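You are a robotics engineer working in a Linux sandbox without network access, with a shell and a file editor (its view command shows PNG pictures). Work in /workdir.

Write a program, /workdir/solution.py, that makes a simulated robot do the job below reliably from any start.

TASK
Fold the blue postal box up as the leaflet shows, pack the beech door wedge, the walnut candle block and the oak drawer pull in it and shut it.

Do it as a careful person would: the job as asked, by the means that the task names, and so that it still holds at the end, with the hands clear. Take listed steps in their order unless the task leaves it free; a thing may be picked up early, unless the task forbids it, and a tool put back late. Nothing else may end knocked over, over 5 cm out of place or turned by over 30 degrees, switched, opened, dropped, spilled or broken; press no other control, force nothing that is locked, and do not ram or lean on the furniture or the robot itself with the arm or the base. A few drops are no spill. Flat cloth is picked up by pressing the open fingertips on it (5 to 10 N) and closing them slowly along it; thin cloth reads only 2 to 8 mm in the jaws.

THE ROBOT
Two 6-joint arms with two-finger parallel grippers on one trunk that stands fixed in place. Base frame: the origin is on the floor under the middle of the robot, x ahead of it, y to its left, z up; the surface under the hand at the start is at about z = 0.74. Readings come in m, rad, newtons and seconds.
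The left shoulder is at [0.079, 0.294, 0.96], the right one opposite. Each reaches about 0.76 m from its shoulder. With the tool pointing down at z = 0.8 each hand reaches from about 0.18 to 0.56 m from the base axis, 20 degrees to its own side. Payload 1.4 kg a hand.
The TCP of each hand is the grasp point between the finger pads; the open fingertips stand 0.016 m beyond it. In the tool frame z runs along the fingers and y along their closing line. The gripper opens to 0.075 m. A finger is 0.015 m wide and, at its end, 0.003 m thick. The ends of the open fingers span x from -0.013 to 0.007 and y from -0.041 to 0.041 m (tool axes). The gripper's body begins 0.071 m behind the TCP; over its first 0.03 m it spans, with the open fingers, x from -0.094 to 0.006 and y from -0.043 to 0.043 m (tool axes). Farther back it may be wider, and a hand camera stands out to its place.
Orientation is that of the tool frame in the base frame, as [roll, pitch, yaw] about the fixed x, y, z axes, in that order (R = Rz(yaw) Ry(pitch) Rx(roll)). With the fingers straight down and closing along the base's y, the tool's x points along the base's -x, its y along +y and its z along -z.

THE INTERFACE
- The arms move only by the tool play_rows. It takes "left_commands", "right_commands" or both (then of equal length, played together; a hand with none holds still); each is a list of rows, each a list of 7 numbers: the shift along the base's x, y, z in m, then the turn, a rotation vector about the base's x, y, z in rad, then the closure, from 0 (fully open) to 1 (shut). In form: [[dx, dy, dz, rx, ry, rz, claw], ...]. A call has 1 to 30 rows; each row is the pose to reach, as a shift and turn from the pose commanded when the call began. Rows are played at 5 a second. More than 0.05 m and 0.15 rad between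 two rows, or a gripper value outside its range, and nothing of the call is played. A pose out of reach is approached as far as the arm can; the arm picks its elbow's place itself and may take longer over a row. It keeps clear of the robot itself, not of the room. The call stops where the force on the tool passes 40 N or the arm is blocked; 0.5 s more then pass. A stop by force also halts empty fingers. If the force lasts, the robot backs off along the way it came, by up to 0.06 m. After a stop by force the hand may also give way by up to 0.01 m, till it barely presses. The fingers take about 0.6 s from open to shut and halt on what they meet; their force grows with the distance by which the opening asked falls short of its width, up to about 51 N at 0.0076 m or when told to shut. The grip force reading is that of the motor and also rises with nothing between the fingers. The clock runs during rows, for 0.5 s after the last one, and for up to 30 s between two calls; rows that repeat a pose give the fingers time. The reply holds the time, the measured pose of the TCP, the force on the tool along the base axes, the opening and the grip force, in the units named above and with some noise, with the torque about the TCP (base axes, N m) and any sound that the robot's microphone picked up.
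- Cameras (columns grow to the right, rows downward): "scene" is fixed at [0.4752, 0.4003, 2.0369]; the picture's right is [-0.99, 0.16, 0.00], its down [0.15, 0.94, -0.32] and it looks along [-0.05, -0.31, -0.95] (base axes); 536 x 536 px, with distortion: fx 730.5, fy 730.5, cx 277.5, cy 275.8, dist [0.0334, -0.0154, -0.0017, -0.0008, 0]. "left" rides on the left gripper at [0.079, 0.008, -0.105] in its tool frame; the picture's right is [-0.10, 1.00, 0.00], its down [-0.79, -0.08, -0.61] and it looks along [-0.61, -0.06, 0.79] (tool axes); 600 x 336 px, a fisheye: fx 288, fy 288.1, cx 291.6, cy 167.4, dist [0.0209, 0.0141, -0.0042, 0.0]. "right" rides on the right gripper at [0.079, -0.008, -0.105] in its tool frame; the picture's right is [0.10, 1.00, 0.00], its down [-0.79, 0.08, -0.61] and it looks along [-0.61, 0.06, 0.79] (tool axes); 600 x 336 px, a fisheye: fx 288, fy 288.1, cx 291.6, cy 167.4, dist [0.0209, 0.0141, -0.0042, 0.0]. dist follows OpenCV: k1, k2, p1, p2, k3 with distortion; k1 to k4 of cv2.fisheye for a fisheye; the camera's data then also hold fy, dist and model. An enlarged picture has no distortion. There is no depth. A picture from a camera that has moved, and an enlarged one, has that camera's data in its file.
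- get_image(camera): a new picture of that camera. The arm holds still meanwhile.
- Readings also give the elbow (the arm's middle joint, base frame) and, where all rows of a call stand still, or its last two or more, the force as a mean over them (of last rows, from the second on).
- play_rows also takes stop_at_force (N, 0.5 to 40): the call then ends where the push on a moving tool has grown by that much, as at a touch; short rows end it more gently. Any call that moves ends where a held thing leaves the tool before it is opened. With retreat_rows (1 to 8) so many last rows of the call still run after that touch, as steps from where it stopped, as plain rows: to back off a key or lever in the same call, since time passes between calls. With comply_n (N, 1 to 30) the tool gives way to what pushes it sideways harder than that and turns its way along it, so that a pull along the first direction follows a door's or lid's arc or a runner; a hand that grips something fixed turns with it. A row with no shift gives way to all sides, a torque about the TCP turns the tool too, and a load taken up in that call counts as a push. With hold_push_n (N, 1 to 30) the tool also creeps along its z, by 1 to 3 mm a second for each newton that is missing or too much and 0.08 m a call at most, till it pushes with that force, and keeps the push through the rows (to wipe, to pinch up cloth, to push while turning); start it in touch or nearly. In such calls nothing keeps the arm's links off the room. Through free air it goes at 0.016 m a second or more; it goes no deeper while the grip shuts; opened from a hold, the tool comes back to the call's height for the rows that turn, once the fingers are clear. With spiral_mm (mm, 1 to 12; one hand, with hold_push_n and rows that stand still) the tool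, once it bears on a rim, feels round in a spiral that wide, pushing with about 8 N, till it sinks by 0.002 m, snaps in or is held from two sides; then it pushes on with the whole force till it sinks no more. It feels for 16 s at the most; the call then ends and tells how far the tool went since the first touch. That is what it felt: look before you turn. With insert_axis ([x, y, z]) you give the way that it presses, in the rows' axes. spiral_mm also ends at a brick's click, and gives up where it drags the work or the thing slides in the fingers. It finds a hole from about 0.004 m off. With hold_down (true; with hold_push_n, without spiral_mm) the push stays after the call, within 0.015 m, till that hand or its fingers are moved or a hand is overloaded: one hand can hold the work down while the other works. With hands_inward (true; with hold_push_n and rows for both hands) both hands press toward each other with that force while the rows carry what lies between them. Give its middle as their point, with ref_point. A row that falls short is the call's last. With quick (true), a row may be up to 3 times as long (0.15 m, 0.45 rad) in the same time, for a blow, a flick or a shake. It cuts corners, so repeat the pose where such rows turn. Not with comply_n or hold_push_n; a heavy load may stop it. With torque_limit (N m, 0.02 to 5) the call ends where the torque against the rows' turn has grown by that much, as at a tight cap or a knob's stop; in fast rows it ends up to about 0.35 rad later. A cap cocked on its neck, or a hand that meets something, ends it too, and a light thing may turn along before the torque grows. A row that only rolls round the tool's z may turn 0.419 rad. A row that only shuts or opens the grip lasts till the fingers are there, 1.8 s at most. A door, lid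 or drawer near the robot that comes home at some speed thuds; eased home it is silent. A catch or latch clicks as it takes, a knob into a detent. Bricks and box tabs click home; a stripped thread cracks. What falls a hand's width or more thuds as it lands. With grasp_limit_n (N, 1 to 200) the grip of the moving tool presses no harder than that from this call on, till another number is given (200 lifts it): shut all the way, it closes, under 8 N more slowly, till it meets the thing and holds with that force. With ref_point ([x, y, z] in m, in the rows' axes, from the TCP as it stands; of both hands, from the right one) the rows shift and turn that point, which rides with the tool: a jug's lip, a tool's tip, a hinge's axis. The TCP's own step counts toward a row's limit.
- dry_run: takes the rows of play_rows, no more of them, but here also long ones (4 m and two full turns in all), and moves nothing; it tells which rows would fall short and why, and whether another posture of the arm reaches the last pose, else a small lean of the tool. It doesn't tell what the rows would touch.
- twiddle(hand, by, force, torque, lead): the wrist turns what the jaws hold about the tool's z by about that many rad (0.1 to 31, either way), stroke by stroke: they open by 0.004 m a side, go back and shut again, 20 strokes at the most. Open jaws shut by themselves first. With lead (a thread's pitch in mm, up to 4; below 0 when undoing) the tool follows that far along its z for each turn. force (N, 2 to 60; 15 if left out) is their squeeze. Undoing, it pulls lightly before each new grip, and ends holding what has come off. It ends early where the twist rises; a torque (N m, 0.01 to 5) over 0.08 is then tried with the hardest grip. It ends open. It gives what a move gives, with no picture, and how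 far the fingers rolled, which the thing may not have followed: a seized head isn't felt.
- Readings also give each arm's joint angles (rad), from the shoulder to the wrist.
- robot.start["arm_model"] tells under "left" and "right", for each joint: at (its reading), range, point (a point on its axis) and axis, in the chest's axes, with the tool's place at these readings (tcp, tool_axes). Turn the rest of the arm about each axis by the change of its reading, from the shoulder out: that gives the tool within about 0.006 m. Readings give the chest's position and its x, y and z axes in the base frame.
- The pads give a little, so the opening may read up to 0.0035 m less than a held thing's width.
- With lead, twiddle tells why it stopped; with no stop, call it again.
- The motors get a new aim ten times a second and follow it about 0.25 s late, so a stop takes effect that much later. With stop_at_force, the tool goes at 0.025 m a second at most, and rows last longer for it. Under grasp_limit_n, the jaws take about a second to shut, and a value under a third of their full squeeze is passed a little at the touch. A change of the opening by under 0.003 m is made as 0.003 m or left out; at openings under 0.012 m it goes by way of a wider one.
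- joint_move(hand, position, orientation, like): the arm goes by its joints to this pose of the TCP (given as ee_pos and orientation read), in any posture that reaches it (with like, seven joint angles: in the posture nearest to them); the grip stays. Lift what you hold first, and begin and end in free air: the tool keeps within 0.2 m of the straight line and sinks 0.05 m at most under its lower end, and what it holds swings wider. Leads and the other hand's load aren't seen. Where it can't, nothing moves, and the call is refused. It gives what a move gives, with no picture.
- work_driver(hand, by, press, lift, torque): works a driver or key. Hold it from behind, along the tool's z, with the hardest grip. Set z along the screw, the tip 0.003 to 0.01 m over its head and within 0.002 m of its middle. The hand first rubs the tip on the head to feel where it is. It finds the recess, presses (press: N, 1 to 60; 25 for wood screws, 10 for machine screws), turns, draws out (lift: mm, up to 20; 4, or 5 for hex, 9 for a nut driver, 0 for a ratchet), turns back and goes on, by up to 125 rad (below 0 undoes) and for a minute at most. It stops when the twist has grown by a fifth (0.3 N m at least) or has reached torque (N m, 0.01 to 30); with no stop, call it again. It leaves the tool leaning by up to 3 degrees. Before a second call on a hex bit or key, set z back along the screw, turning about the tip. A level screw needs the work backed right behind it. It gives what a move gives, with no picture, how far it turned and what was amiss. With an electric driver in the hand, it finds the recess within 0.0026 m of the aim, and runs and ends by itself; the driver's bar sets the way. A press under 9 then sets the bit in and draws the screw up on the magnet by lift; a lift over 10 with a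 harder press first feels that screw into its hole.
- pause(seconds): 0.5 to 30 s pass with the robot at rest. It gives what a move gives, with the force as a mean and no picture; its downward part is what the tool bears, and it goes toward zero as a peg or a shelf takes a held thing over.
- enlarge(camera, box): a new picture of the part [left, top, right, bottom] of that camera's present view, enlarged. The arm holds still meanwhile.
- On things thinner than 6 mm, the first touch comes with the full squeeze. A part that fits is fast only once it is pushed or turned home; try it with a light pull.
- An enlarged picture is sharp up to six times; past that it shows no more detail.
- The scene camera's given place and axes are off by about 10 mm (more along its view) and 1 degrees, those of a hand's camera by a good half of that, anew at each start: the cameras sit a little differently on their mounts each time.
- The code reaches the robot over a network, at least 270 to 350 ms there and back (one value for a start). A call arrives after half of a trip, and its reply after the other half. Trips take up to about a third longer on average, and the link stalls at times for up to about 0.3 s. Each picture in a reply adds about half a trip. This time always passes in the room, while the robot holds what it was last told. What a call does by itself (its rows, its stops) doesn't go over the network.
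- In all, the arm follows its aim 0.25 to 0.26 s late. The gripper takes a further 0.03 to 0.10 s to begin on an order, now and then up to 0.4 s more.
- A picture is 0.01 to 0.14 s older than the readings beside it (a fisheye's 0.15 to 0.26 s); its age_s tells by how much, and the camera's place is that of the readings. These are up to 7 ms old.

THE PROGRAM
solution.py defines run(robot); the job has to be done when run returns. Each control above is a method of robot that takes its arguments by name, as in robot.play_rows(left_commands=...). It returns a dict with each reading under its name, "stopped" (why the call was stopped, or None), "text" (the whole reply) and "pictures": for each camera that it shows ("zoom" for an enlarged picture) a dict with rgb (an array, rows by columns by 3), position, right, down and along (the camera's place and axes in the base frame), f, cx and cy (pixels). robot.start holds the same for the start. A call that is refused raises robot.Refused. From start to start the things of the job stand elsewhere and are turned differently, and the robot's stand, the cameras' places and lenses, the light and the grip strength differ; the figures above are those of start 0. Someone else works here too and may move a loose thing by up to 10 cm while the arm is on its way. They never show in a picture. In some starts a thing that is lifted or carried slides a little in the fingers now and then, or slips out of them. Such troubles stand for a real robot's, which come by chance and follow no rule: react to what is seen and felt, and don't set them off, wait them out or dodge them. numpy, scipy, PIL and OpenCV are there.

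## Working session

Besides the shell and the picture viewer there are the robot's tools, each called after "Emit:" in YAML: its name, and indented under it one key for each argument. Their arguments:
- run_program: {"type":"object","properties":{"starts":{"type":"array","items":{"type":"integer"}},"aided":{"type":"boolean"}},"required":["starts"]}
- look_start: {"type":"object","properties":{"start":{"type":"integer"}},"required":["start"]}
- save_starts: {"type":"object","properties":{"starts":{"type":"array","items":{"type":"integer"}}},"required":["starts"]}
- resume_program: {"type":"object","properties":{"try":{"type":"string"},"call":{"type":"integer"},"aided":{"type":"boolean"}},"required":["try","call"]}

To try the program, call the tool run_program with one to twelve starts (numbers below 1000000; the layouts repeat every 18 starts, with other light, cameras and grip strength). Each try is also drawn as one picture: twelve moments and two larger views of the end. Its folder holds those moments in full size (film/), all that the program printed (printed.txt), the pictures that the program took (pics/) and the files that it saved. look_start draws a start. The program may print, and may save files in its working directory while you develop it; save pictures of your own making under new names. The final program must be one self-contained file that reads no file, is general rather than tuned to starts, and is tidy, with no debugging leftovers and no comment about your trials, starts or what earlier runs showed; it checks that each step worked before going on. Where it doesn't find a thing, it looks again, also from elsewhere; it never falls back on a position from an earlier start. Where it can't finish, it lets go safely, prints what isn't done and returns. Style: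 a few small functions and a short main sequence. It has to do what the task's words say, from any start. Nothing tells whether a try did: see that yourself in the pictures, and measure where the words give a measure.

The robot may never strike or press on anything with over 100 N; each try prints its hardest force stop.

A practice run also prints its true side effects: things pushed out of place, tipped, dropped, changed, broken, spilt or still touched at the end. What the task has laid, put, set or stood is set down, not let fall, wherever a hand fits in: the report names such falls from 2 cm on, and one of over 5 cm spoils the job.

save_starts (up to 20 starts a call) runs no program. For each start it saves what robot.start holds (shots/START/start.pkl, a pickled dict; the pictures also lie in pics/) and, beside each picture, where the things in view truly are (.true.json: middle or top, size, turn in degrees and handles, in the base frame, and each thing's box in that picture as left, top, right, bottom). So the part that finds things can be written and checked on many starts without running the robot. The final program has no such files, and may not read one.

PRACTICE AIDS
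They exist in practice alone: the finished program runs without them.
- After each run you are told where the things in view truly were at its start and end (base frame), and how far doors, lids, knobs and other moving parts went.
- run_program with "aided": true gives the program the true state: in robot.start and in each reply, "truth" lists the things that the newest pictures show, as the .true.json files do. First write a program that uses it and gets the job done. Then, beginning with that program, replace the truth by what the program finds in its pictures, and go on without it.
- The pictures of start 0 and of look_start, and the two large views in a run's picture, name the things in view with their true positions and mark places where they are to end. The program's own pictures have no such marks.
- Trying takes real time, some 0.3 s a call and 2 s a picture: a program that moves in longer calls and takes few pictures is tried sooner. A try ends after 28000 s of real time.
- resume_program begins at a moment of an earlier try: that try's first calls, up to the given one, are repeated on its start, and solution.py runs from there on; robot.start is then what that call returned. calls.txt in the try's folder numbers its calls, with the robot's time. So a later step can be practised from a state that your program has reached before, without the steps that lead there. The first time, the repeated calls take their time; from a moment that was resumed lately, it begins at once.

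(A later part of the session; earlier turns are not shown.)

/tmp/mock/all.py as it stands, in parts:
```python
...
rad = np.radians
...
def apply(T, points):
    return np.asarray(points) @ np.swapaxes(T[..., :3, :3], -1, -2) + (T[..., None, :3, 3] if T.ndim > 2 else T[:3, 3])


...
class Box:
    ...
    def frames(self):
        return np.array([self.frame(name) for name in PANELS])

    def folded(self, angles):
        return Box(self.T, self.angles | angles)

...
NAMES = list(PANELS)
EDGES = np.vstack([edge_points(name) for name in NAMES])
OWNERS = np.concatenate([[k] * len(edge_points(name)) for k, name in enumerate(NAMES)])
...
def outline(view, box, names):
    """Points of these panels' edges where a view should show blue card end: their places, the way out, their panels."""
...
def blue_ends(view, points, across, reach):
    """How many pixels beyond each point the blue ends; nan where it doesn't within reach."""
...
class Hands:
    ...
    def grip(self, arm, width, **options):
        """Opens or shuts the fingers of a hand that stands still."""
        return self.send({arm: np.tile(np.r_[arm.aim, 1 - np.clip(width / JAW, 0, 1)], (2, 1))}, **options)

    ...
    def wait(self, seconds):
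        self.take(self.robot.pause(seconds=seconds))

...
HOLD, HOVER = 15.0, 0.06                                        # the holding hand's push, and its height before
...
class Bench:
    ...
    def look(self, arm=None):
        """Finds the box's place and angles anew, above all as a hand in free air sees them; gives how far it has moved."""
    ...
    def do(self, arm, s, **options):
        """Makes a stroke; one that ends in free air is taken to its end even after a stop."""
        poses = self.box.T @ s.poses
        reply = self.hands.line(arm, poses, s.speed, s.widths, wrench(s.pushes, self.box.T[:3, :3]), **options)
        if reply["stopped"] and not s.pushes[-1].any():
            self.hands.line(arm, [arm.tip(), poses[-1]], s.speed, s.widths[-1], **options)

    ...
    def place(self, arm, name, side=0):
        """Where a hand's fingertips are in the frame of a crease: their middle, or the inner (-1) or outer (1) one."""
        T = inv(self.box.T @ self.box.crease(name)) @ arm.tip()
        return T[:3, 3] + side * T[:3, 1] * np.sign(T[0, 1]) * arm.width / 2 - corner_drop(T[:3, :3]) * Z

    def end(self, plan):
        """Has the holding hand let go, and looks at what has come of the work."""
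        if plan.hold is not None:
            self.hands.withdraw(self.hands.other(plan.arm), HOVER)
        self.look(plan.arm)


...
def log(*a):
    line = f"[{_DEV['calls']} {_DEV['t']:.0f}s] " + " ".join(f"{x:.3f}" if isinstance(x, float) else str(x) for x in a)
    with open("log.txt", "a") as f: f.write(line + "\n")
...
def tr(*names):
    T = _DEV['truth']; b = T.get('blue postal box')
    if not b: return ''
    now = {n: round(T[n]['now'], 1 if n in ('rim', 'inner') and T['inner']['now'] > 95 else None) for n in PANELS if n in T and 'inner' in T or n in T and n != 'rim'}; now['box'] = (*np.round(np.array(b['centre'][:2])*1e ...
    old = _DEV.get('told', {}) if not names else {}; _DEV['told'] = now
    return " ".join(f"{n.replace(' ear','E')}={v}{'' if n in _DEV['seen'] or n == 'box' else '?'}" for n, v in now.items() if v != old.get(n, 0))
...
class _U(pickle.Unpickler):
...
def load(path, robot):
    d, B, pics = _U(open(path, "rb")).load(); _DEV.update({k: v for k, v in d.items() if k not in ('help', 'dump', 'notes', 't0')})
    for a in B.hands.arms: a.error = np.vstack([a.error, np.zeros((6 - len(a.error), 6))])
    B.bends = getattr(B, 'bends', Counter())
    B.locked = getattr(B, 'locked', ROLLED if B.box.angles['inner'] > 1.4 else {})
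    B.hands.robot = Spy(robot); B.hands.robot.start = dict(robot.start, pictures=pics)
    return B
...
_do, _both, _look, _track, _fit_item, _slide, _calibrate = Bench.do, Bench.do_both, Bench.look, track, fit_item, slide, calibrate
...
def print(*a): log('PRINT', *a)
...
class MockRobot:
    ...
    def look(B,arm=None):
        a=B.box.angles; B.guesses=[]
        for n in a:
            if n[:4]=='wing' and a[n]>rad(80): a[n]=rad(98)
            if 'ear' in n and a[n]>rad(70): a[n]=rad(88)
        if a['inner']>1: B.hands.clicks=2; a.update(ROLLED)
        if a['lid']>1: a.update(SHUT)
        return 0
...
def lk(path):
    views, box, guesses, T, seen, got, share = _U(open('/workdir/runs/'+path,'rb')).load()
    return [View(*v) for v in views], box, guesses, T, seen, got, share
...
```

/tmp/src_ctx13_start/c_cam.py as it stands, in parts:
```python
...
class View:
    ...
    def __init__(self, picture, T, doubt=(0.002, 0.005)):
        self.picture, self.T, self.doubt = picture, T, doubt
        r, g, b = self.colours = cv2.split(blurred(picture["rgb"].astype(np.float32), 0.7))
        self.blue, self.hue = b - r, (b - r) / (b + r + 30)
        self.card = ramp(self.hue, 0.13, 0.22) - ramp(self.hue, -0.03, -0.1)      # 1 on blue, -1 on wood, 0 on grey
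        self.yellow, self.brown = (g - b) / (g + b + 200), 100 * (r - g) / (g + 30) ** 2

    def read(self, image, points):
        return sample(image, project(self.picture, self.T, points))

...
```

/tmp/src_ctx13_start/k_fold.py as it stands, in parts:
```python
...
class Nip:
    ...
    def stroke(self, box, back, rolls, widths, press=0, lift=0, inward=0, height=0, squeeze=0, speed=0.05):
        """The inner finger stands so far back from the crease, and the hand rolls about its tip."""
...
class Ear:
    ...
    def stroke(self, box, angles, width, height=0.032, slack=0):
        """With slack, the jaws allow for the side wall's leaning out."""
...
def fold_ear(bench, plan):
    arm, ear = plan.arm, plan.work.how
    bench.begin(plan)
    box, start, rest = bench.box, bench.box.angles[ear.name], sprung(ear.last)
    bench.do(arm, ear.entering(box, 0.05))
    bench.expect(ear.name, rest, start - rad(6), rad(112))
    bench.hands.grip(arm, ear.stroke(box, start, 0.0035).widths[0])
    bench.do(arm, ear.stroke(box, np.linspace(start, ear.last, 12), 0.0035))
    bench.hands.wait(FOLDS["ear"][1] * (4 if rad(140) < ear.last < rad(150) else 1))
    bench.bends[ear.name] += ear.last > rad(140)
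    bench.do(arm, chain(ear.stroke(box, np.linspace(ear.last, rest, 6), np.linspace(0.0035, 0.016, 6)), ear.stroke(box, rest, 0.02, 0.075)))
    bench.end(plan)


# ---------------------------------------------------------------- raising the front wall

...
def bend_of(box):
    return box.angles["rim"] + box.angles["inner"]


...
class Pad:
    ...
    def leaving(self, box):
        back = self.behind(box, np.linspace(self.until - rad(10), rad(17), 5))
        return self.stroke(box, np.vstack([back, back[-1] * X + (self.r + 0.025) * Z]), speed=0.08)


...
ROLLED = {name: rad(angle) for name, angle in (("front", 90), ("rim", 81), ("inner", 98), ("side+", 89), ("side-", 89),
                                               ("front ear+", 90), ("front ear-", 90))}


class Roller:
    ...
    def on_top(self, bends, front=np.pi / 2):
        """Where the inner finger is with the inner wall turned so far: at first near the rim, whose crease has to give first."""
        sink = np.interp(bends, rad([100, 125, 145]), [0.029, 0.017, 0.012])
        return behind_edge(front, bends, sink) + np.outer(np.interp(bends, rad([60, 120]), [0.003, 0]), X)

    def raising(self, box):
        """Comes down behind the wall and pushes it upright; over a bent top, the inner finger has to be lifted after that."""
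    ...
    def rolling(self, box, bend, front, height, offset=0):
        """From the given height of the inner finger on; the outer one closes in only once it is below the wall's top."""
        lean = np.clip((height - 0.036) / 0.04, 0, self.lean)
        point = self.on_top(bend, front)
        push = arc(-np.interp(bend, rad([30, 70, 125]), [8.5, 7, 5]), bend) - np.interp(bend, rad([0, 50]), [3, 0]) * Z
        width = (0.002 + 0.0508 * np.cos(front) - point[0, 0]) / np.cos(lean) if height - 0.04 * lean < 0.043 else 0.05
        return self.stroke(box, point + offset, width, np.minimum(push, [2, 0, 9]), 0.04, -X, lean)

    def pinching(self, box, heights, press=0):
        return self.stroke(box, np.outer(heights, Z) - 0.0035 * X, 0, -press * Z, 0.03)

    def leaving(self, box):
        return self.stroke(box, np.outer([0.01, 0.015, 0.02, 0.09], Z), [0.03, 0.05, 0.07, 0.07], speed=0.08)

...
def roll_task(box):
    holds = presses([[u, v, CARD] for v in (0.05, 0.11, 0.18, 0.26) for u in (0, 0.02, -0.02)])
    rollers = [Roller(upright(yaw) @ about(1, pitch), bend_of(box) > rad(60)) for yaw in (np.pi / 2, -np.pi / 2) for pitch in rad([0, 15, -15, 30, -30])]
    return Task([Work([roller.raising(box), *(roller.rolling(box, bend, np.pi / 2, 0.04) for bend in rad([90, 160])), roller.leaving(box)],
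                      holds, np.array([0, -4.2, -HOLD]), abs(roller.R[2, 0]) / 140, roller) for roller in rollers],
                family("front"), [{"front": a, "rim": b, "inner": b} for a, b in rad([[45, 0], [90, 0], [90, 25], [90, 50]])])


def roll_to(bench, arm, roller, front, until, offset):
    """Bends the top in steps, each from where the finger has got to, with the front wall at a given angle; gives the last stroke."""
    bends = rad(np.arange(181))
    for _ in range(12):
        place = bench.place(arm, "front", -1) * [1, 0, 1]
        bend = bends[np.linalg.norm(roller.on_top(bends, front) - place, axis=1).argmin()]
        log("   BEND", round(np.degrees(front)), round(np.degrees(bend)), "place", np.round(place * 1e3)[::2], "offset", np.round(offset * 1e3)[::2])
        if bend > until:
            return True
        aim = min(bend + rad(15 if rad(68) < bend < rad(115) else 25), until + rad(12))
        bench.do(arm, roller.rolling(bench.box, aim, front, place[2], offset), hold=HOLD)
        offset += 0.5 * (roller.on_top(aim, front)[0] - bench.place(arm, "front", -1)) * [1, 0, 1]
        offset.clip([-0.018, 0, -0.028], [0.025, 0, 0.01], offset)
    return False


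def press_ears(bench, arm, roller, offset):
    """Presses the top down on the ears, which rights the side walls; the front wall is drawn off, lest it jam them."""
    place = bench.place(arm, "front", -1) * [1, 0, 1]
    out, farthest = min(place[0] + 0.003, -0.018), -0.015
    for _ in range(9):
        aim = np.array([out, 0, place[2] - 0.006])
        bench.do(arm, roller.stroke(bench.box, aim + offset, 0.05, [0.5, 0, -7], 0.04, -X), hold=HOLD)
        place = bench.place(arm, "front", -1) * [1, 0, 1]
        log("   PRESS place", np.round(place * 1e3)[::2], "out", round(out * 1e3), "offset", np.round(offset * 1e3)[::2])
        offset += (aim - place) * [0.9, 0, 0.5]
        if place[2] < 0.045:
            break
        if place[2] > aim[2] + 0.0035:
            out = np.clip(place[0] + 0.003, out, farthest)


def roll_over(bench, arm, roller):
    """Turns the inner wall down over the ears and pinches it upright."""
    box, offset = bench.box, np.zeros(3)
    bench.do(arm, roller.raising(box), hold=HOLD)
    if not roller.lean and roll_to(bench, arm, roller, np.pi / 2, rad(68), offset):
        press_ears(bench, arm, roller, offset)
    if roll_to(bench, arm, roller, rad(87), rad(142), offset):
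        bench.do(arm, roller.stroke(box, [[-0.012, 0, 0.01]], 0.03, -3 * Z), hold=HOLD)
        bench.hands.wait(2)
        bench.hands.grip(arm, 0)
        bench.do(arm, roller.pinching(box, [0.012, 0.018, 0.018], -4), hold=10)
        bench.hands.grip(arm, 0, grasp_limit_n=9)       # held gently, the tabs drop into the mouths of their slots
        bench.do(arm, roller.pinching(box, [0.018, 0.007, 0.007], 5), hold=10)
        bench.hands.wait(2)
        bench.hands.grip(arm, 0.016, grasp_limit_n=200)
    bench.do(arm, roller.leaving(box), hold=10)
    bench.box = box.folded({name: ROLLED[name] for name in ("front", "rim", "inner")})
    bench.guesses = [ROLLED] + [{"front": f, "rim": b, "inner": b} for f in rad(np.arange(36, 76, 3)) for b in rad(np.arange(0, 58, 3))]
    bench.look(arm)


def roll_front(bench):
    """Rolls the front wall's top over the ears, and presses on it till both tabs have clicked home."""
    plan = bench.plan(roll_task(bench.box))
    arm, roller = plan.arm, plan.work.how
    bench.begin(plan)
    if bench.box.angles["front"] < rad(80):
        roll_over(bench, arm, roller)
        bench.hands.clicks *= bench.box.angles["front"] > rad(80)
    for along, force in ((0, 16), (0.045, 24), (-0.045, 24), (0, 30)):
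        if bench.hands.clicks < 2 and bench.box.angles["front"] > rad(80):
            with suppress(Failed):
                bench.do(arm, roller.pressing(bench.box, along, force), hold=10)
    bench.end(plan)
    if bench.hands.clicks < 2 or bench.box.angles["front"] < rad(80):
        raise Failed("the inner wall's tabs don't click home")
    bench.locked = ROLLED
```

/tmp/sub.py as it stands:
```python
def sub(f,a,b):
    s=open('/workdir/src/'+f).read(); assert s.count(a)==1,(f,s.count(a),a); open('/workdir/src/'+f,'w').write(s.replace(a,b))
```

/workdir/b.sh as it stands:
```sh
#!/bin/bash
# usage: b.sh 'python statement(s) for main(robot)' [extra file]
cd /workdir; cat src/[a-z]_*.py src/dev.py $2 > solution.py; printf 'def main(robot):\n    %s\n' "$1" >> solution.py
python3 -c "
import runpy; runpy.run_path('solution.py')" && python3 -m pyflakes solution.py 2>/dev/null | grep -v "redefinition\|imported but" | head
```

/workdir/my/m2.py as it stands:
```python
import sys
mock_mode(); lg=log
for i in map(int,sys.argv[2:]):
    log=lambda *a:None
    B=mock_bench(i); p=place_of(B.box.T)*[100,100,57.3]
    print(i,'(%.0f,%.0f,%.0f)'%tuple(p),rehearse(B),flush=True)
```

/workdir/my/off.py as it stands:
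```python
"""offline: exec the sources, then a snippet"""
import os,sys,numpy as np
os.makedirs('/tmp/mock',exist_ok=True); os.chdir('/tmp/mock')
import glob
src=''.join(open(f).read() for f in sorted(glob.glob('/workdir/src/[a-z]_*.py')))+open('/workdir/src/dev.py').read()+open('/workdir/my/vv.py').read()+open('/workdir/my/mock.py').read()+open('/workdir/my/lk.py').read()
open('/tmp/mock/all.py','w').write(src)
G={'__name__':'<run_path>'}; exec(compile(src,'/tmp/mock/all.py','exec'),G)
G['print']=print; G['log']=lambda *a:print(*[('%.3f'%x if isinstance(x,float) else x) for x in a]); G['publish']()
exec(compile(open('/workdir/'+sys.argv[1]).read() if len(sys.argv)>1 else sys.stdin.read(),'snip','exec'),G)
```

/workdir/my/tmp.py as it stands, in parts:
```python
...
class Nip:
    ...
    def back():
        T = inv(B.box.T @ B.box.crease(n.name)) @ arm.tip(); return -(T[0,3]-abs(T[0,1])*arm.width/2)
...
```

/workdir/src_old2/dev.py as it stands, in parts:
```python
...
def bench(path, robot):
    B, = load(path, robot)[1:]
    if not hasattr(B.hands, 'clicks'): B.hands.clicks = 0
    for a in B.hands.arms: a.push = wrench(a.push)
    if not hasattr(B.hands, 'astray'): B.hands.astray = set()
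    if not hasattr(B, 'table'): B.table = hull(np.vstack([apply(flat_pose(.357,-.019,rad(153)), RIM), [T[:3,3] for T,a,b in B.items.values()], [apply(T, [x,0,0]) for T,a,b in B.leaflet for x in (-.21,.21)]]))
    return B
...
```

```bash
cd /workdir && PYTHONPATH=my python3 - <<'E'
from sub import sub
f='k_fold.py'
sub(f,'''        """Where the inner finger is with the inner wall turned so far: at first near the rim, whose crease has to give first."""
        sink = np.interp(bends, rad([100, 125, 145]), [0.029, 0.017, 0.012])''','''        """Where the inner finger is with the inner wall turned so far from the front wall."""
        sink = np.interp(bends, rad([115, 145]), [0.014, 0.012])''')
sub(f,"np.interp(bend, rad([30, 70, 125]), [8.5, 7, 5])","np.interp(bend, rad([30, 70]), [7, 5])")
sub(f,"np.minimum(push, [2, 0, 9]), 0.04, -X, lean)","np.minimum(push, [2, 0, 9]), side=-X, lean=lean)")
sub(f,"bend_of(box) > rad(60))","bend_of(box) > rad(90))")
s=open('src/'+f).read()
a=s.index('def press_ears'); b=s.index('def roll_front')
s=s[:a]+'''def press_ears(bench, arm, roller, offset):
    """Presses the top flat on the ears with both fingers, then lets it up so that the ears spring back.

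    The closing jaws draw the front wall off meanwhile, lest it jam them."""
    for x, z, width, press in ((-15, 60, 40, 6), (-15, 53, 30, 8), (-15, 48, 27, 12), (-15, 48, 27, 12),
                               (-15, 69, 21, 1), (-14, 70, 20, 1), (-12, 58, 38, 4)):
        aim = np.array([x, 0, z]) / 1e3
        bench.do(arm, roller.stroke(bench.box, aim + offset, width / 1e3, [-1, 0, -press]), hold=HOLD)
        offset += (aim - bench.place(arm, "front")) * [0.7, 0, 0.6]
        offset.clip(*OFFSETS, offset)
        log("   PRESS place", np.round(bench.place(arm, "front") * 1e3)[::2], "offset", np.round(offset * 1e3)[::2])


def pinch_upright(bench, arm, roller):
    """Pinches the inner wall upright, and lets it go so gently that its tabs drop into the mouths of their slots."""
    box, aim, offset = bench.box, np.array([-0.012, 0, 0.012]), np.zeros(3)
    for _ in range(3):
        bench.do(arm, roller.stroke(box, aim + offset, 0.03, -3 * Z), hold=HOLD)
        if bench.place(arm, "front")[2] < aim[2] + 0.005:
            break
        offset += (aim - bench.place(arm, "front")) * Z
    bench.hands.wait(2)
    bench.hands.grip(arm, 0)
    bench.do(arm, roller.pinching(box, offset[2] + np.array([0.012, 0.018, 0.018]), -4), hold=10)
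    bench.hands.grip(arm, 0, grasp_limit_n=9)
    bench.do(arm, roller.pinching(box, offset[2] + np.array([0.018, 0.007, 0.007]), 5), hold=10)
    for limit in (6, 4, 2.5, 1):
        bench.hands.grip(arm, 0, grasp_limit_n=limit)
        bench.hands.wait(1)
        log("   LIMIT", limit, "w%.1f" % (arm.width * 1e3), tr())
    bench.hands.grip(arm, 0.016, grasp_limit_n=200)


def doubt_front(bench):
    """Tells the next look that the front wall may be rolled in, or have sprung open."""
    bench.guesses = [ROLLED] + [{"front": f, "rim": b, "inner": b} for f in rad(np.arange(24, 76, 3)) for b in rad(np.arange(0, 61, 4))]


def roll_over(bench, arm, roller):
    """Turns the inner wall down over the ears."""
    box, offset = bench.box, np.zeros(3)
    bench.do(arm, roller.raising(box), hold=HOLD)
    if not roller.lean and roll_to(bench, arm, roller, np.pi / 2, rad(68), offset):
        press_ears(bench, arm, roller, offset)
    if roll_to(bench, arm, roller, rad(86), rad(142), offset):
        pinch_upright(bench, arm, roller)
    bench.do(arm, roller.leaving(box), hold=10)
    bench.box = box.folded({name: ROLLED[name] for name in ("front", "rim", "inner")})
    doubt_front(bench)
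    bench.look(arm)


'''+s[b:]
open('src/'+f,'w').write(s)
sub(f,"offset.clip([-0.018, 0, -0.028], [0.025, 0, 0.01], offset)","offset.clip(*OFFSETS, offset)")
sub(f,'''                                               ("front ear+", 90), ("front ear-", 90))}
''','''                                               ("front ear+", 90), ("front ear-", 90))}
OFFSETS = np.array([[-0.018, 0, -0.028], [0.025, 0, 0.015]])       # how far a hand that lags may be aimed off its way
''')
sub(f,'''    bench.end(plan)
    if bench.hands.clicks < 2 or bench.box.angles["front"] < rad(80):
        raise''','''    bench.end(plan)
    if bench.hands.clicks < 2 or bench.box.angles["front"] < rad(80):
        doubt_front(bench)
        raise''')
sub(f,"    for _ in range(12):\n        place = bench.place(arm, \"front\", -1)","    for _ in range(10):\n        place = bench.place(arm, \"front\", -1)")
E
python3 - <<'E'
import re
s=open('/workdir/src/c_cam.py').read(); print(s[:900])
E
ls my/*.py | tr '\n' ' '; ls runs/06[89]_*/look_*.pkl | wc -l
```

```text
# ---------------------------------------------------------------- cameras

def camera_pose(picture):
    axes = np.array([picture["right"], picture["down"], picture["along"]]).T
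    return pose(Rotation.from_matrix(axes).as_matrix(), picture["position"])


def project(picture, T, points):
    """Pixels of points for the picture's camera standing at T."""
    p = (points - T[:3, 3]) @ T[:3, :3]
    k, model = picture.get("dist"), picture.get("model")
    x, y = p[..., 0] / np.maximum(p[..., 2], 1e-3), p[..., 1] / np.maximum(p[..., 2], 1e-3)
    if model == "fisheye":
        r = np.hypot(p[..., 0], p[..., 1]) + 1e-12
        t = np.minimum(np.arctan2(r, p[..., 2]), 1.6)
        s = t * np.polyval([k[3], k[2], k[1], k[0], 1], t * t) / r
        x, y = p[..., 0] * s, p[..., 1] * s
    elif k is not None:
        r2 = np.minimum(x * x + y * y, 1.0)
        s = np.polyval([k[4], k[1], k[0]
my/an1.py my/an10.py my/an2.py my/an3.py my/an4.py my/an5.py my/an6.py my/an7.py my/an8.py my/an9.py my/an_body.py my/an_cal.py my/blank.py my/cam.py my/e10.py my/e11.py my/e12.py my/e13.py my/e14.py my/e15.py my/e16.py my/e17.py my/e18.py my/e19.py my/e2.py my/e20.py my/e21.py my/e22.py my/e23.py my/e24.py my/e3.py my/e4.py my/e5.py my/e6.py my/e7.py my/e8.py my/e9.py my/ex1.py my/exp1.py my/fit.py my/it_eval.py my/kin.py my/lid.py my/lid_old.py my/lk.py my/m1.py my/m2.py my/m3.py my/mock.py my/nip.py my/nips.py my/nips2.py my/nipstat.py my/off.py my/one.py my/pack.py my/probe.py my/sub.py my/t1.py my/t_items.py my/tab.py my/tmp.py my/top.py my/vv.py my/x.py my/z.py 1611
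```

```bash
cd /workdir && cat > my/reg.py <<'E'
import time
def run_all(files, w):
    def edge_match(views, box, names):
        total = 0
        for view in views:
            points, across, _ = outline(view, box, names)
            inner, outer = (view.read(view.card, points + side * across) for side in (-4, 3))
            off = blue_ends(view, points, across, 3)
            total += np.where(np.isnan(off), -0.4 * ((inner < -0.5) | (outer > 0.5)), 1 - (off / 4) ** 2).sum()
            if not hasattr(view,'bare'): view.bare = cv2.erode(np.float32(view.card < -0.5), np.ones((9, 9)))
            picked = np.isin(OWNERS, [NAMES.index(name) for name in names])
            total -= w * np.nansum(view.read(view.bare, apply(box.frames()[OWNERS[picked]], EDGES[picked, None, :3])))
        return total
    globals()['edge_match'] = edge_match
    out = {}
    for f in files:
        views, box, guesses, T, seen, got, share = lk(f)
        locked = ROLLED if box.angles['inner'] > 1.4 and not any('inner' in g for g in guesses) else {}
        now, sh = _track(views, box, guesses, locked)
        names = {n for g in guesses for n in g} - {'rim', 'inner'}
        out[f] = max(abs(np.degrees(now.angles[n] - T.angles[n])) for n in names), names
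    return out
import glob,sys
files=[]
for f in sorted(glob.glob('/workdir/runs/06[89]_*/look_*.pkl'))[int(os.environ['K'])::2]:
    views, box, guesses, T, seen, got, share = _U(open(f,'rb')).load()
    if guesses and T is not None: files.append(f.split('runs/')[1])
a=run_all(files,0); b=run_all(files,0.5)
print(len(files), 'old>5', sum(v[0]>5 for v in a.values()), 'new>5', sum(v[0]>5 for v in b.values()), 'means', np.mean([v[0] for v in a.values()]), np.mean([v[0] for v in b.values()]))
for f in files:
    if abs(a[f][0]-b[f][0])>2.5: print(f, sorted(a[f][1])[:2], round(a[f][0]), round(b[f][0]))
E
(K=0 python3 my/off.py my/reg.py > /tmp/r0.txt 2>&1 &) ; K=1 timeout 560 python3 my/off.py my/reg.py > /tmp/r1.txt 2>&1; sleep 15; cat /tmp/r0.txt /tmp/r1.txt
```

```text
398 old>5 41 new>5 38 means 2.484578063756614 2.3691984433655127
068_start0/look_0325.pkl ['wing-'] 10 7
068_start12/look_0351.pkl ['wing-'] 8 0
068_start12/look_0363.pkl ['wing-'] 9 0
068_start12/look_0375.pkl ['wing-'] 11 0
068_start16/look_0301.pkl ['front', 'front ear+'] 1 11
068_start5/look_0282.pkl ['wing+'] 14 0
068_start9/look_0332.pkl ['wing+'] 6 1
069_start1/look_0086.pkl ['side+'] 1 4
069_start10/look_0253.pkl ['front', 'front ear+'] 2 17
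069_start13/look_0086.pkl ['side+'] 1 5
069_start13/look_0117.pkl ['side-'] 4 0
069_start4/look_0296.pkl ['front', 'front ear+'] 67 74
069_start8/look_0280.pkl ['front', 'front ear+'] 44 6
069_start9/look_0369.pkl ['wing+'] 0 4
414 old>5 45 new>5 41 means 3.3031652746712425 3.0628822244694325
068_start0/look_0331.pkl ['wing-'] 9 5
068_start0/look_0405.pkl ['wing+'] 1 7
068_start12/look_0357.pkl ['wing-'] 8 0
068_start2/look_0210.pkl ['front ear-'] 1 10
068_start9/look_0338.pkl ['wing+'] 11 1
069_start11/look_0262.pkl ['front', 'front ear+'] 21 0
069_start11/look_0290.pkl ['front', 'front ear+'] 21 1
069_start11/look_0319.pkl ['front', 'front ear+'] 21 2
069_start11/look_0348.pkl ['front', 'front ear+'] 21 1
069_start11/look_0377.pkl ['front', 'front ear+'] 21 1
069_start15/look_0408.pkl ['wing+'] 3 8
069_start2/look_0381.pkl ['wing-'] 4 1
```

```bash
cd /workdir && sed -i 's/np.ones((9, 9))/np.ones((19, 19))/' my/reg.py && (K=0 python3 my/off.py my/reg.py > /tmp/r0.txt 2>&1 &) ; cd /workdir; K=1 timeout 560 python3 my/off.py my/reg.py > /tmp/r1.txt 2>&1; sleep 15; cat /tmp/r0.txt /tmp/r1.txt
```

```text
398 old>5 41 new>5 40 means 2.484578063756614 2.3577150213479423
068_start5/look_0282.pkl ['wing+'] 14 0
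069_start8/look_0280.pkl ['front', 'front ear+'] 44 6
414 old>5 45 new>5 39 means 3.3031652746712425 3.034625278338961
068_start9/look_0338.pkl ['wing+'] 11 1
069_start11/look_0262.pkl ['front', 'front ear+'] 21 0
069_start11/look_0290.pkl ['front', 'front ear+'] 21 1
069_start11/look_0319.pkl ['front', 'front ear+'] 21 2
069_start11/look_0348.pkl ['front', 'front ear+'] 21 1
069_start11/look_0377.pkl ['front', 'front ear+'] 21 1
069_start17/look_0384.pkl ['front', 'front ear+'] 17 14
069_start2/look_0313.pkl ['wing+'] 0 4
```

```bash
cd /workdir && PYTHONPATH=my python3 - <<'E'
from sub import sub
sub('e_see.py','''    total = 0
    for view in views:
        points, across, _ = outline(view, box, names)''','''    total, picked = 0, np.isin(OWNERS, [NAMES.index(name) for name in names])
    edges = apply(box.frames()[OWNERS[picked]], EDGES[picked, None, :3])
    for view in views:
        total -= 0.5 * np.nansum(view.read(view.bare, edges))
        points, across, _ = outline(view, box, names)''')
sub('c_cam.py','''        self.yellow, self.brown =''','''        self.bare = cv2.erode(np.float32(self.card < -0.5), np.ones((19, 19)))    # wood, far from anything else
        self.yellow, self.brown =''')
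E
cat my/mock_all.sh; cat my/mock.py | head -80
```

```text
#!/bin/bash
cd /workdir; python3 my/off.py my/m2.py 0 1 2 3 4 5 6 7 8 > /tmp/m_a.txt 2>&1 &
python3 my/off.py my/m2.py 9 10 11 12 13 14 15 16 17 > /tmp/m_b.txt 2>&1; wait; cat /tmp/m_a.txt /tmp/m_b.txt | sed -E "${1:-s/x/x/}" | cut -c1-330
class MockRobot:
    Refused=KeyError
    def __init__(s,start={}): s.start=start; s.t=0; s.n=0; s.H=None
    def rep(s): s.n+=1; return dict(stopped=None,text='',pictures={'zoom':None,'left':None,'right':None,'scene':None},t=s.t)
    def play_rows(s,**k):
        r=s.rep()
        for a in s.H.arms:
            rows=k.get(a.side+'_commands')
            if rows is None: continue
            rows=np.array(rows); assert len(rows)<=30 and np.isfinite(rows).all()
            d=np.diff(np.vstack([np.zeros(7),rows]),axis=0); assert np.linalg.norm(d[:,:3],axis=1).max()<.05
            T=a.read(a.aim)@pose(p=[0,0,-.018]); T=pose(turn(rows[-1,3:6])@T[:3,:3],T[:3,3]+rows[-1,:3])@pose(p=[0,0,.018])
            r.update({a.side+'_joint angles':np.insert(a.goal+(a.error[3]+PLAY)*-a.way,2,0),a.side+'_grip_width':max(.075*(1-rows[-1,6]),.025*s.__dict__.get('holding',0)),a.side+'_force':[0,0,0]}); n=len(rows)
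        s.t+=n*.2+.85; r['t']=s.t
        return r
    def pause(s,seconds): s.t+=seconds; return s.rep()
    def __getattr__(s,n): return lambda **k:s.rep()
def mock_mode():
    def look(B,arm=None):
        a=B.box.angles; B.guesses=[]
        for n in a:
            if n[:4]=='wing' and a[n]>rad(80): a[n]=rad(98)
            if 'ear' in n and a[n]>rad(70): a[n]=rad(88)
        if a['inner']>1: B.hands.clicks=2; a.update(ROLLED)
        if a['lid']>1: a.update(SHUT)
        return 0
    Bench.look=look; Bench.hand_view=lambda *a:None; Bench.scene_view=lambda *a:None; _DEV['notes']=False
    globals().update(spot_again=lambda *a:None, refit=lambda B,name,*a:True, holds_item=lambda arm:True, keep=lambda *a:None)
def ck(run,name):
    R=MockRobot(); B=load(glob.glob('/workdir/runs/'+(run if isinstance(run,str) else '%03d_*'%run))[0]+'/ck_%s.pkl'%name,R); R.H=B.hands; return B
def mock_bench(i,park=True):
    s=start(i); R=MockRobot(s); B=Bench(R); R.H=B.hands; b,it=truth(i); B.margin=0
    v=scene_view(i) or View(s['pictures']['scene'],camera_pose(s['pictures']['scene']))
    B.box=Box(flat_pose(*b)); B.leaflet=find_leaflet(v); B.items={n:flat_pose(*p) for n,p in it.items()}
    feet = apply(B.leaflet[0][0] @ inv(LEAFLET_FACE), [[x, y, 0] for x in (-0.21, 0.21) for y in (0, 0.15)])
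    known = np.vstack([apply(B.box.T, 0.8 * B.box.corners()), feet, *(apply(T, item_corners(name)) for name, T in B.items.items())])
    B.table = find_table(v, known); B.v=v; B.known=hull(known)
    if park: B.stand_by()
    return B
def rehearse(B,first=1,last=10,verbose=False):
    out=[]; t0=time.time(); old=log
    def lg(*a):
        if verbose: old(*a)
        if a[0]=='STEP': out.append('|')
        if a[0]=='plan' and a[1]!=['floor']: out.append('%.0f'%(a[2]*1e3))
        if a[0]=='SLIDE from': out.append('S(%.0f,%.0f,%.0f)'%tuple(a[3]*[100,100,1]))
        if a[0]=='carry': out.append('%s%.0f'%(a[1][0],a[2]*1e3))
        if a[0]=='draw': out.append('D%.0f'%(a[3]*1e3))
        if a[0]=='route' and a[3]>.003: out.append('r%.0f'%(a[3]*1e3))
        if a[0]=='FAILED': out.append('FAILED')
    globals().update(log=lg, print=lambda *a: out.append('!'+str(a[0])[:20]))
    try: steps(B,first,last)
    finally: globals().update(log=old, print=_print)
    R=getattr(B.hands.robot,'r',B.hands.robot) if isinstance(B.hands.robot,Spy) else B.hands.robot
    return ' '.join(out)+' t=%.0f calls=%d cpu=%.0f'%(R.t,R.n,time.time()-t0)
```

```bash
cd /workdir && (python3 my/off.py my/m2.py 1 > /tmp/m_a.txt 2>&1 &); python3 my/off.py my/m2.py 10 2>&1 | cut -c1-300; sleep 3; cut -c1-300 /tmp/m_a.txt; ./b.sh 'auto(robot)'; python3 -m pyflakes solution.py 2>&1 | head
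```

```text
10 (39,-12,150) | 19 17 | 18 15 -2 S(42,-12,138) 11 -1000 S(38,-15,150) 11 | 12 | 16 | -1000 S(44,0,150) 16 17 2 S(44,-3,162) 14 | -3 S(38,-12,162) 10 | o7 | b5 | w-45 D13 w9 | 16 t=770 calls=256 cpu=20
1 (38,-14,101) | 20 20 | 7 -4 S(40,-12,125) 14 -5 S(34,-6,173) 18 20 | 16 | 10 | 17 -1000 S(38,3,-163) 11 -14 S(38,0,173) 11 | 4 | o9 | b-7 D18 b-3 | w10 | 18 t=757 calls=251 cpu=19
python3.13: No module named pyflakes
```

Emit:
run_program:
  starts: [19,20,40,24,27,28,29,30,31,32,34,35]
  aided: true

```text
start 19: the program ran to its end; ended at 884 s after 391 calls; force stops 0; side effects: post box is still touched; picture: runs/070_start19/film.png
truly, at the start (base frame, m): blue postal box middle [0.38, -0.143, 0.741], turned 101.0 degrees; beech door wedge middle [0.633, 0.01, 0.754], turned -156.0 degrees; blue postal box inside top [0.378, -0.144, 0.743], turned 101.0 degrees; walnut candle block middle [0.5, 0.126, 0.754], turned -155.0 degrees; oak drawer pull middle [0.536, 0.276, 0.754], turned -110.0 degrees; blue postal box back wall middle [0.274, -0.163, 0.741], turned to -0.0 degrees (shut 90.0, open 0.0); blue postal box right back ear middle [0.255, -0.053, 0.741], turned to 0.0 degrees (shut 90.0, open 0.0); blue postal box left back ear middle [0.295, -0.273, 0.741], turned to 0.0 degrees (shut 90.0, open 0.0); blue postal box lid middle [0.174, -0.181, 0.741], turned to 0.0 degrees (shut 90.0, open 0.0); blue postal box right side middle [0.359, -0.033, 0.741], turned to 0.0 degrees (shut 90.0, open 0.0); blue postal box left side middle [0.4, -0.254, 0.741], turned to 0.0 degrees (shut 90.0, open 0.0); blue postal box right lid wing middle [0.152, -0.082, 0.741], turned to 0.0 degrees (shut 90.0, open 0.0); blue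 postal box right front ear middle [0.465, -0.013, 0.741], turned to -0.0 degrees (shut 90.0, open 0.0); blue postal box left lid wing middle [0.19, -0.282, 0.741], turned to 0.0 degrees (shut 90.0, open 0.0); blue postal box front wall middle [0.485, -0.124, 0.741], turned to -0.0 degrees (shut 90.0, open 0.0); blue postal box wall top middle [0.514, -0.118, 0.741], turned to -0.0 degrees (shut 90.0, open 0.0)
truly, at the end (base frame, m): blue postal box middle [0.324, -0.052, 0.741], turned 164.0 degrees; beech door wedge middle [0.633, 0.01, 0.754], turned -156.0 degrees; blue postal box inside top [0.324, -0.053, 0.743], turned 164.0 degrees; walnut candle block middle [0.5, 0.126, 0.754], turned -155.0 degrees; oak drawer pull middle [0.536, 0.276, 0.754], turned -110.0 degrees; blue postal box inner wall middle [0.368, 0.107, 0.742], turned to -0.8 degrees (shut 90.0, open 0.0); blue postal box left back ear middle [0.362, -0.147, 0.771], turned to 84.6 degrees (shut 90.0, open 0.0); blue postal box wall top middle [0.361, 0.079, 0.742], turned to -0.7 degrees (shut 90.0, open 0.0); blue postal box back wall middle [0.295, -0.155, 0.742], turned to 0.3 degrees (shut 90.0, open 0.0); blue postal box left side middle [0.411, -0.076, 0.767], turned to 80.8 degrees (shut 90.0, open 0.0); blue postal box right back ear middle [0.243, -0.111, 0.771], turned to 88.5 degrees (shut 90.0, open 0.0); blue postal box front wall middle [0.353, 0.052, 0.742], turned to 0.8 degrees (shut 90.0, open 0.0); blue postal box right front ear middle [0.287, 0.043, 0.771], turned to 84.3 degrees (shut 90.0, open 0.0); blue postal box right side middle [0.237, -0.027, 0.767], turned to 81.7 degrees (shut 90.0, open 0.0); blue postal box left front ear middle [0.404, 0.007, 0.771], turned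 to 90.5 degrees (shut 90.0, open 0.0); blue postal box lid middle [0.268, -0.253, 0.742], turned to -0.4 degrees (shut 90.0, open 0.0)
truly, parts that move: blue postal box back wall turns from 90 (shut) to 0 (open) degrees: -0 at the start, -1.3 to 0.6 on the way, 0.3 at the end; blue postal box right back ear turns from 90 (shut) to 0 (open) degrees: 0 at the start, -6 to 155.7 on the way, 88.5 at the end; blue postal box left back ear turns from 90 (shut) to 0 (open) degrees: 0 at the start, -3.1 to 143.1 on the way, 84.6 at the end; blue postal box lid turns from 90 (shut) to 0 (open) degrees: 0 at the start, -0.4 to 1.3 on the way, -0.4 at the end; blue postal box right side turns from 90 (shut) to 0 (open) degrees: 0 at the start, 0 to 137.5 on the way, 81.7 at the end; blue postal box left side turns from 90 (shut) to 0 (open) degrees: 0 at the start, 0 to 136 on the way, 80.8 at the end; blue postal box right lid wing turns from 90 (shut) to 0 (open) degrees: 0 at the start, 0 to 0.1 on the way, 0.1 at the end; blue postal box right front ear turns from 90 (shut) to 0 (open) degrees: -0 at the start, -6.1 to 144.7 on the way, 84.3 at the end

start 20: the program ran to its end; ended at 950 s after 451 calls; force stops 0; side effects: none; picture: runs/070_start20/film.png
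truly, at the start (base frame, m): blue postal box middle [0.459, -0.03, 0.741], turned 140.0 degrees; beech door wedge middle [0.726, -0.023, 0.754], turned -10.0 degrees; blue postal box inside top [0.458, -0.031, 0.743], turned 140.0 degrees; walnut candle block middle [0.742, 0.121, 0.754], turned -53.0 degrees; oak drawer pull middle [0.644, 0.191, 0.754], turned -111.0 degrees; blue postal box right back ear middle [0.304, -0.038, 0.741], turned to 0.0 degrees (shut 90.0, open 0.0); blue postal box right lid wing middle [0.244, -0.126, 0.741], turned to 0.0 degrees (shut 90.0, open 0.0); blue postal box back wall middle [0.389, -0.111, 0.741], turned to -0.0 degrees (shut 90.0, open 0.0); blue postal box lid middle [0.323, -0.189, 0.741], turned to 0.0 degrees (shut 90.0, open 0.0); blue postal box right front ear middle [0.443, 0.125, 0.741], turned to -0.0 degrees (shut 90.0, open 0.0); blue postal box right side middle [0.373, 0.043, 0.741], turned to 0.0 degrees (shut 90.0, open 0.0); blue postal box lid flap middle [0.26, -0.263, 0.741], turned to 0.0 degrees (shut 90.0, open 0.0); blue postal box left lid wing middle [0.398, -0.257, 0.741], turned to 0.0 degrees (shut 90.0, open 0.0); blue postal box left back ear middle [0.475, -0.183, 0.741], turned to 0.0 degrees (shut 90.0, open 0.0); blue postal box front wall middle [0.528, 0.052, 0.741], turned to -0.0 degrees (shut 90.0, open 0.0); blue postal box wall top middle [0.547, 0.074, 0.741], turned to -0.0 degrees (shut 90.0, open 0.0)
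truly, at the end (base frame, m): blue postal box middle [0.415, -0.026, 0.742], turned 175.0 degrees; beech door wedge middle [0.726, -0.023, 0.754], turned -10.0 degrees; blue postal box inside top [0.414, -0.028, 0.743], turned 175.0 degrees; walnut candle block middle [0.742, 0.121, 0.754], turned -53.0 degrees; oak drawer pull middle [0.644, 0.191, 0.754], turned -111.0 degrees; blue postal box back wall middle [0.404, -0.133, 0.741], turned to -0.0 degrees (shut 90.0, open 0.0); blue postal box inner wall middle [0.426, 0.102, 0.783], turned to 51.5 degrees (shut 90.0, open 0.0); blue postal box right back ear middle [0.345, -0.098, 0.771], turned to 90.1 degrees (shut 90.0, open 0.0); blue postal box left back ear middle [0.468, -0.113, 0.77], turned to 83.8 degrees (shut 90.0, open 0.0); blue postal box left front ear middle [0.482, 0.047, 0.77], turned to 88.0 degrees (shut 90.0, open 0.0); blue postal box right front ear middle [0.361, 0.058, 0.771], turned to 89.8 degrees (shut 90.0, open 0.0); blue postal box front wall middle [0.424, 0.08, 0.748], turned to 13.7 degrees (shut 90.0, open 0.0); blue postal box wall top middle [0.427, 0.107, 0.756], turned to 40.8 degrees (shut 90.0, open 0.0); blue postal box lid middle [0.395, -0.234, 0.741], turned to 0.0 degrees (shut 90.0, open 0.0); blue postal box left side middle [0.504, -0.034, 0.767], turned to 83.0 degrees (shut 90.0, open 0.0); blue postal box right side middle [0.325, -0.018, 0.767], turned to 81.5 degrees (shut 90.0, open 0.0)
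truly, parts that move: blue postal box right back ear turns from 90 (shut) to 0 (open) degrees: 0 at the start, -4.1 to 156 on the way, 90.1 at the end; blue postal box right lid wing turns from 90 (shut) to 0 (open) degrees: 0 at the start, 0 to 0.2 on the way, 0.2 at the end; blue postal box back wall turns from 90 (shut) to 0 (open) degrees: -0 at the start, -0.7 to 4.3 on the way, -0 at the end; blue postal box lid turns from 90 (shut) to 0 (open) degrees: 0 at the start, -0.3 to 0.6 on the way, 0 at the end; blue postal box right front ear turns from 90 (shut) to 0 (open) degrees: -0 at the start, -4.1 to 157.5 on the way, 89.8 at the end; blue postal box right side turns from 90 (shut) to 0 (open) degrees: 0 at the start, 0 to 136.6 on the way, 81.5 at the end; blue postal box lid flap turns from 90 (shut) to 0 (open) degrees: 0 at the start, 0 to 0.1 on the way, 0.1 at the end; blue postal box left lid wing turns from 90 (shut) to 0 (open) degrees: 0 at the start, 0 to 0.4 on the way, 0.3 at the end

start 40: the program ran to its end; ended at 1249 s after 577 calls; force stops 0; side effects: none; picture: runs/070_start40/film.png
truly, at the start (base frame, m): blue postal box middle [0.365, 0.216, 0.741], turned -168.0 degrees; beech door wedge middle [0.561, 0.518, 0.754], turned -9.0 degrees; blue postal box inside top [0.365, 0.215, 0.743], turned -168.0 degrees; walnut candle block middle [0.432, 0.48, 0.754], turned -143.0 degrees; oak drawer pull middle [0.32, 0.482, 0.754], turned -32.0 degrees; blue postal box right back ear middle [0.278, 0.088, 0.741], turned to 0.0 degrees (shut 90.0, open 0.0); blue postal box right lid wing middle [0.311, -0.013, 0.741], turned to 0.0 degrees (shut 90.0, open 0.0); blue postal box inner wall middle [0.33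, 0.377, 0.741], turned to -0.0 degrees (shut 90.0, open 0.0); blue postal box wall top middle [0.336, 0.349, 0.741], turned to -0.0 degrees (shut 90.0, open 0.0); blue postal box back wall middle [0.388, 0.112, 0.741], turned to -0.0 degrees (shut 90.0, open 0.0); blue postal box lid middle [0.41, 0.012, 0.741], turned to 0.0 degrees (shut 90.0, open 0.0); blue postal box front wall middle [0.342, 0.321, 0.741], turned to -0.0 degrees (shut 90.0, open 0.0); blue postal box right front ear middle [0.233, 0.298, 0.741], turned to -0.0 degrees (shut 90.0, open 0.0); blue postal box right side middle [0.255, 0.193, 0.741], turned to -0.0 degrees (shut 90.0, open 0.0); blue postal box lid flap middle [0.43, -0.083, 0.741], turned to 0.0 degrees (shut 90.0, open 0.0); blue postal box left front ear middle [0.452, 0.345, 0.741], turned to -0.0 degrees (shut 90.0, open 0.0)
truly, at the end (base frame, m): blue postal box middle [0.413, 0.052, 0.741], turned -176.0 degrees; blue postal box inside top [0.414, 0.05, 0.743], turned -176.0 degrees; blue postal box wall top middle [0.408, 0.13, 0.793], turned to 80.7 degrees (shut 90.0, open 0.0); blue postal box right front ear middle [0.351, 0.126, 0.767], turned to 89.6 degrees (shut 90.0, open 0.0); blue postal box front wall middle [0.408, 0.134, 0.767], turned to 89.5 degrees (shut 90.0, open 0.0); blue postal box inner wall middle [0.408, 0.127, 0.768], turned to 98.4 degrees (shut 90.0, open 0.0); blue postal box lid flap middle [0.409, 0.122, 0.765], turned to 85.0 degrees (shut 90.0, open 0.0)
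truly, parts that move: blue postal box right back ear turns from 90 (shut) to 0 (open) degrees: 0 at the start, -3.3 to 156 on the way, 89.5 at the end; blue postal box right lid wing turns from 90 (shut) to 0 (open) degrees: 0 at the start, 0 to 155.1 on the way, 90.6 at the end; blue postal box inner wall turns from 90 (shut) to 0 (open) degrees: -0 at the start, -0.7 to 113.8 on the way, 98.4 at the end; blue postal box wall top turns from 90 (shut) to 0 (open) degrees: -0 at the start, -1.2 to 96.7 on the way, 80.7 at the end; blue postal box back wall turns from 90 (shut) to 0 (open) degrees: -0 at the start, -0.8 to 90.5 on the way, 87.7 at the end; blue postal box lid turns from 90 (shut) to 0 (open) degrees: 0 at the start, -2.4 to 94.8 on the way, 94.8 at the end; blue postal box front wall turns from 90 (shut) to 0 (open) degrees: -0 at the start, -1.8 to 92.8 on the way, 89.5 at the end; blue postal box right front ear turns from 90 (shut) to 0 (open) degrees: -0 at the start, -3.4 to 156.9 on the way, 89.6 at the end

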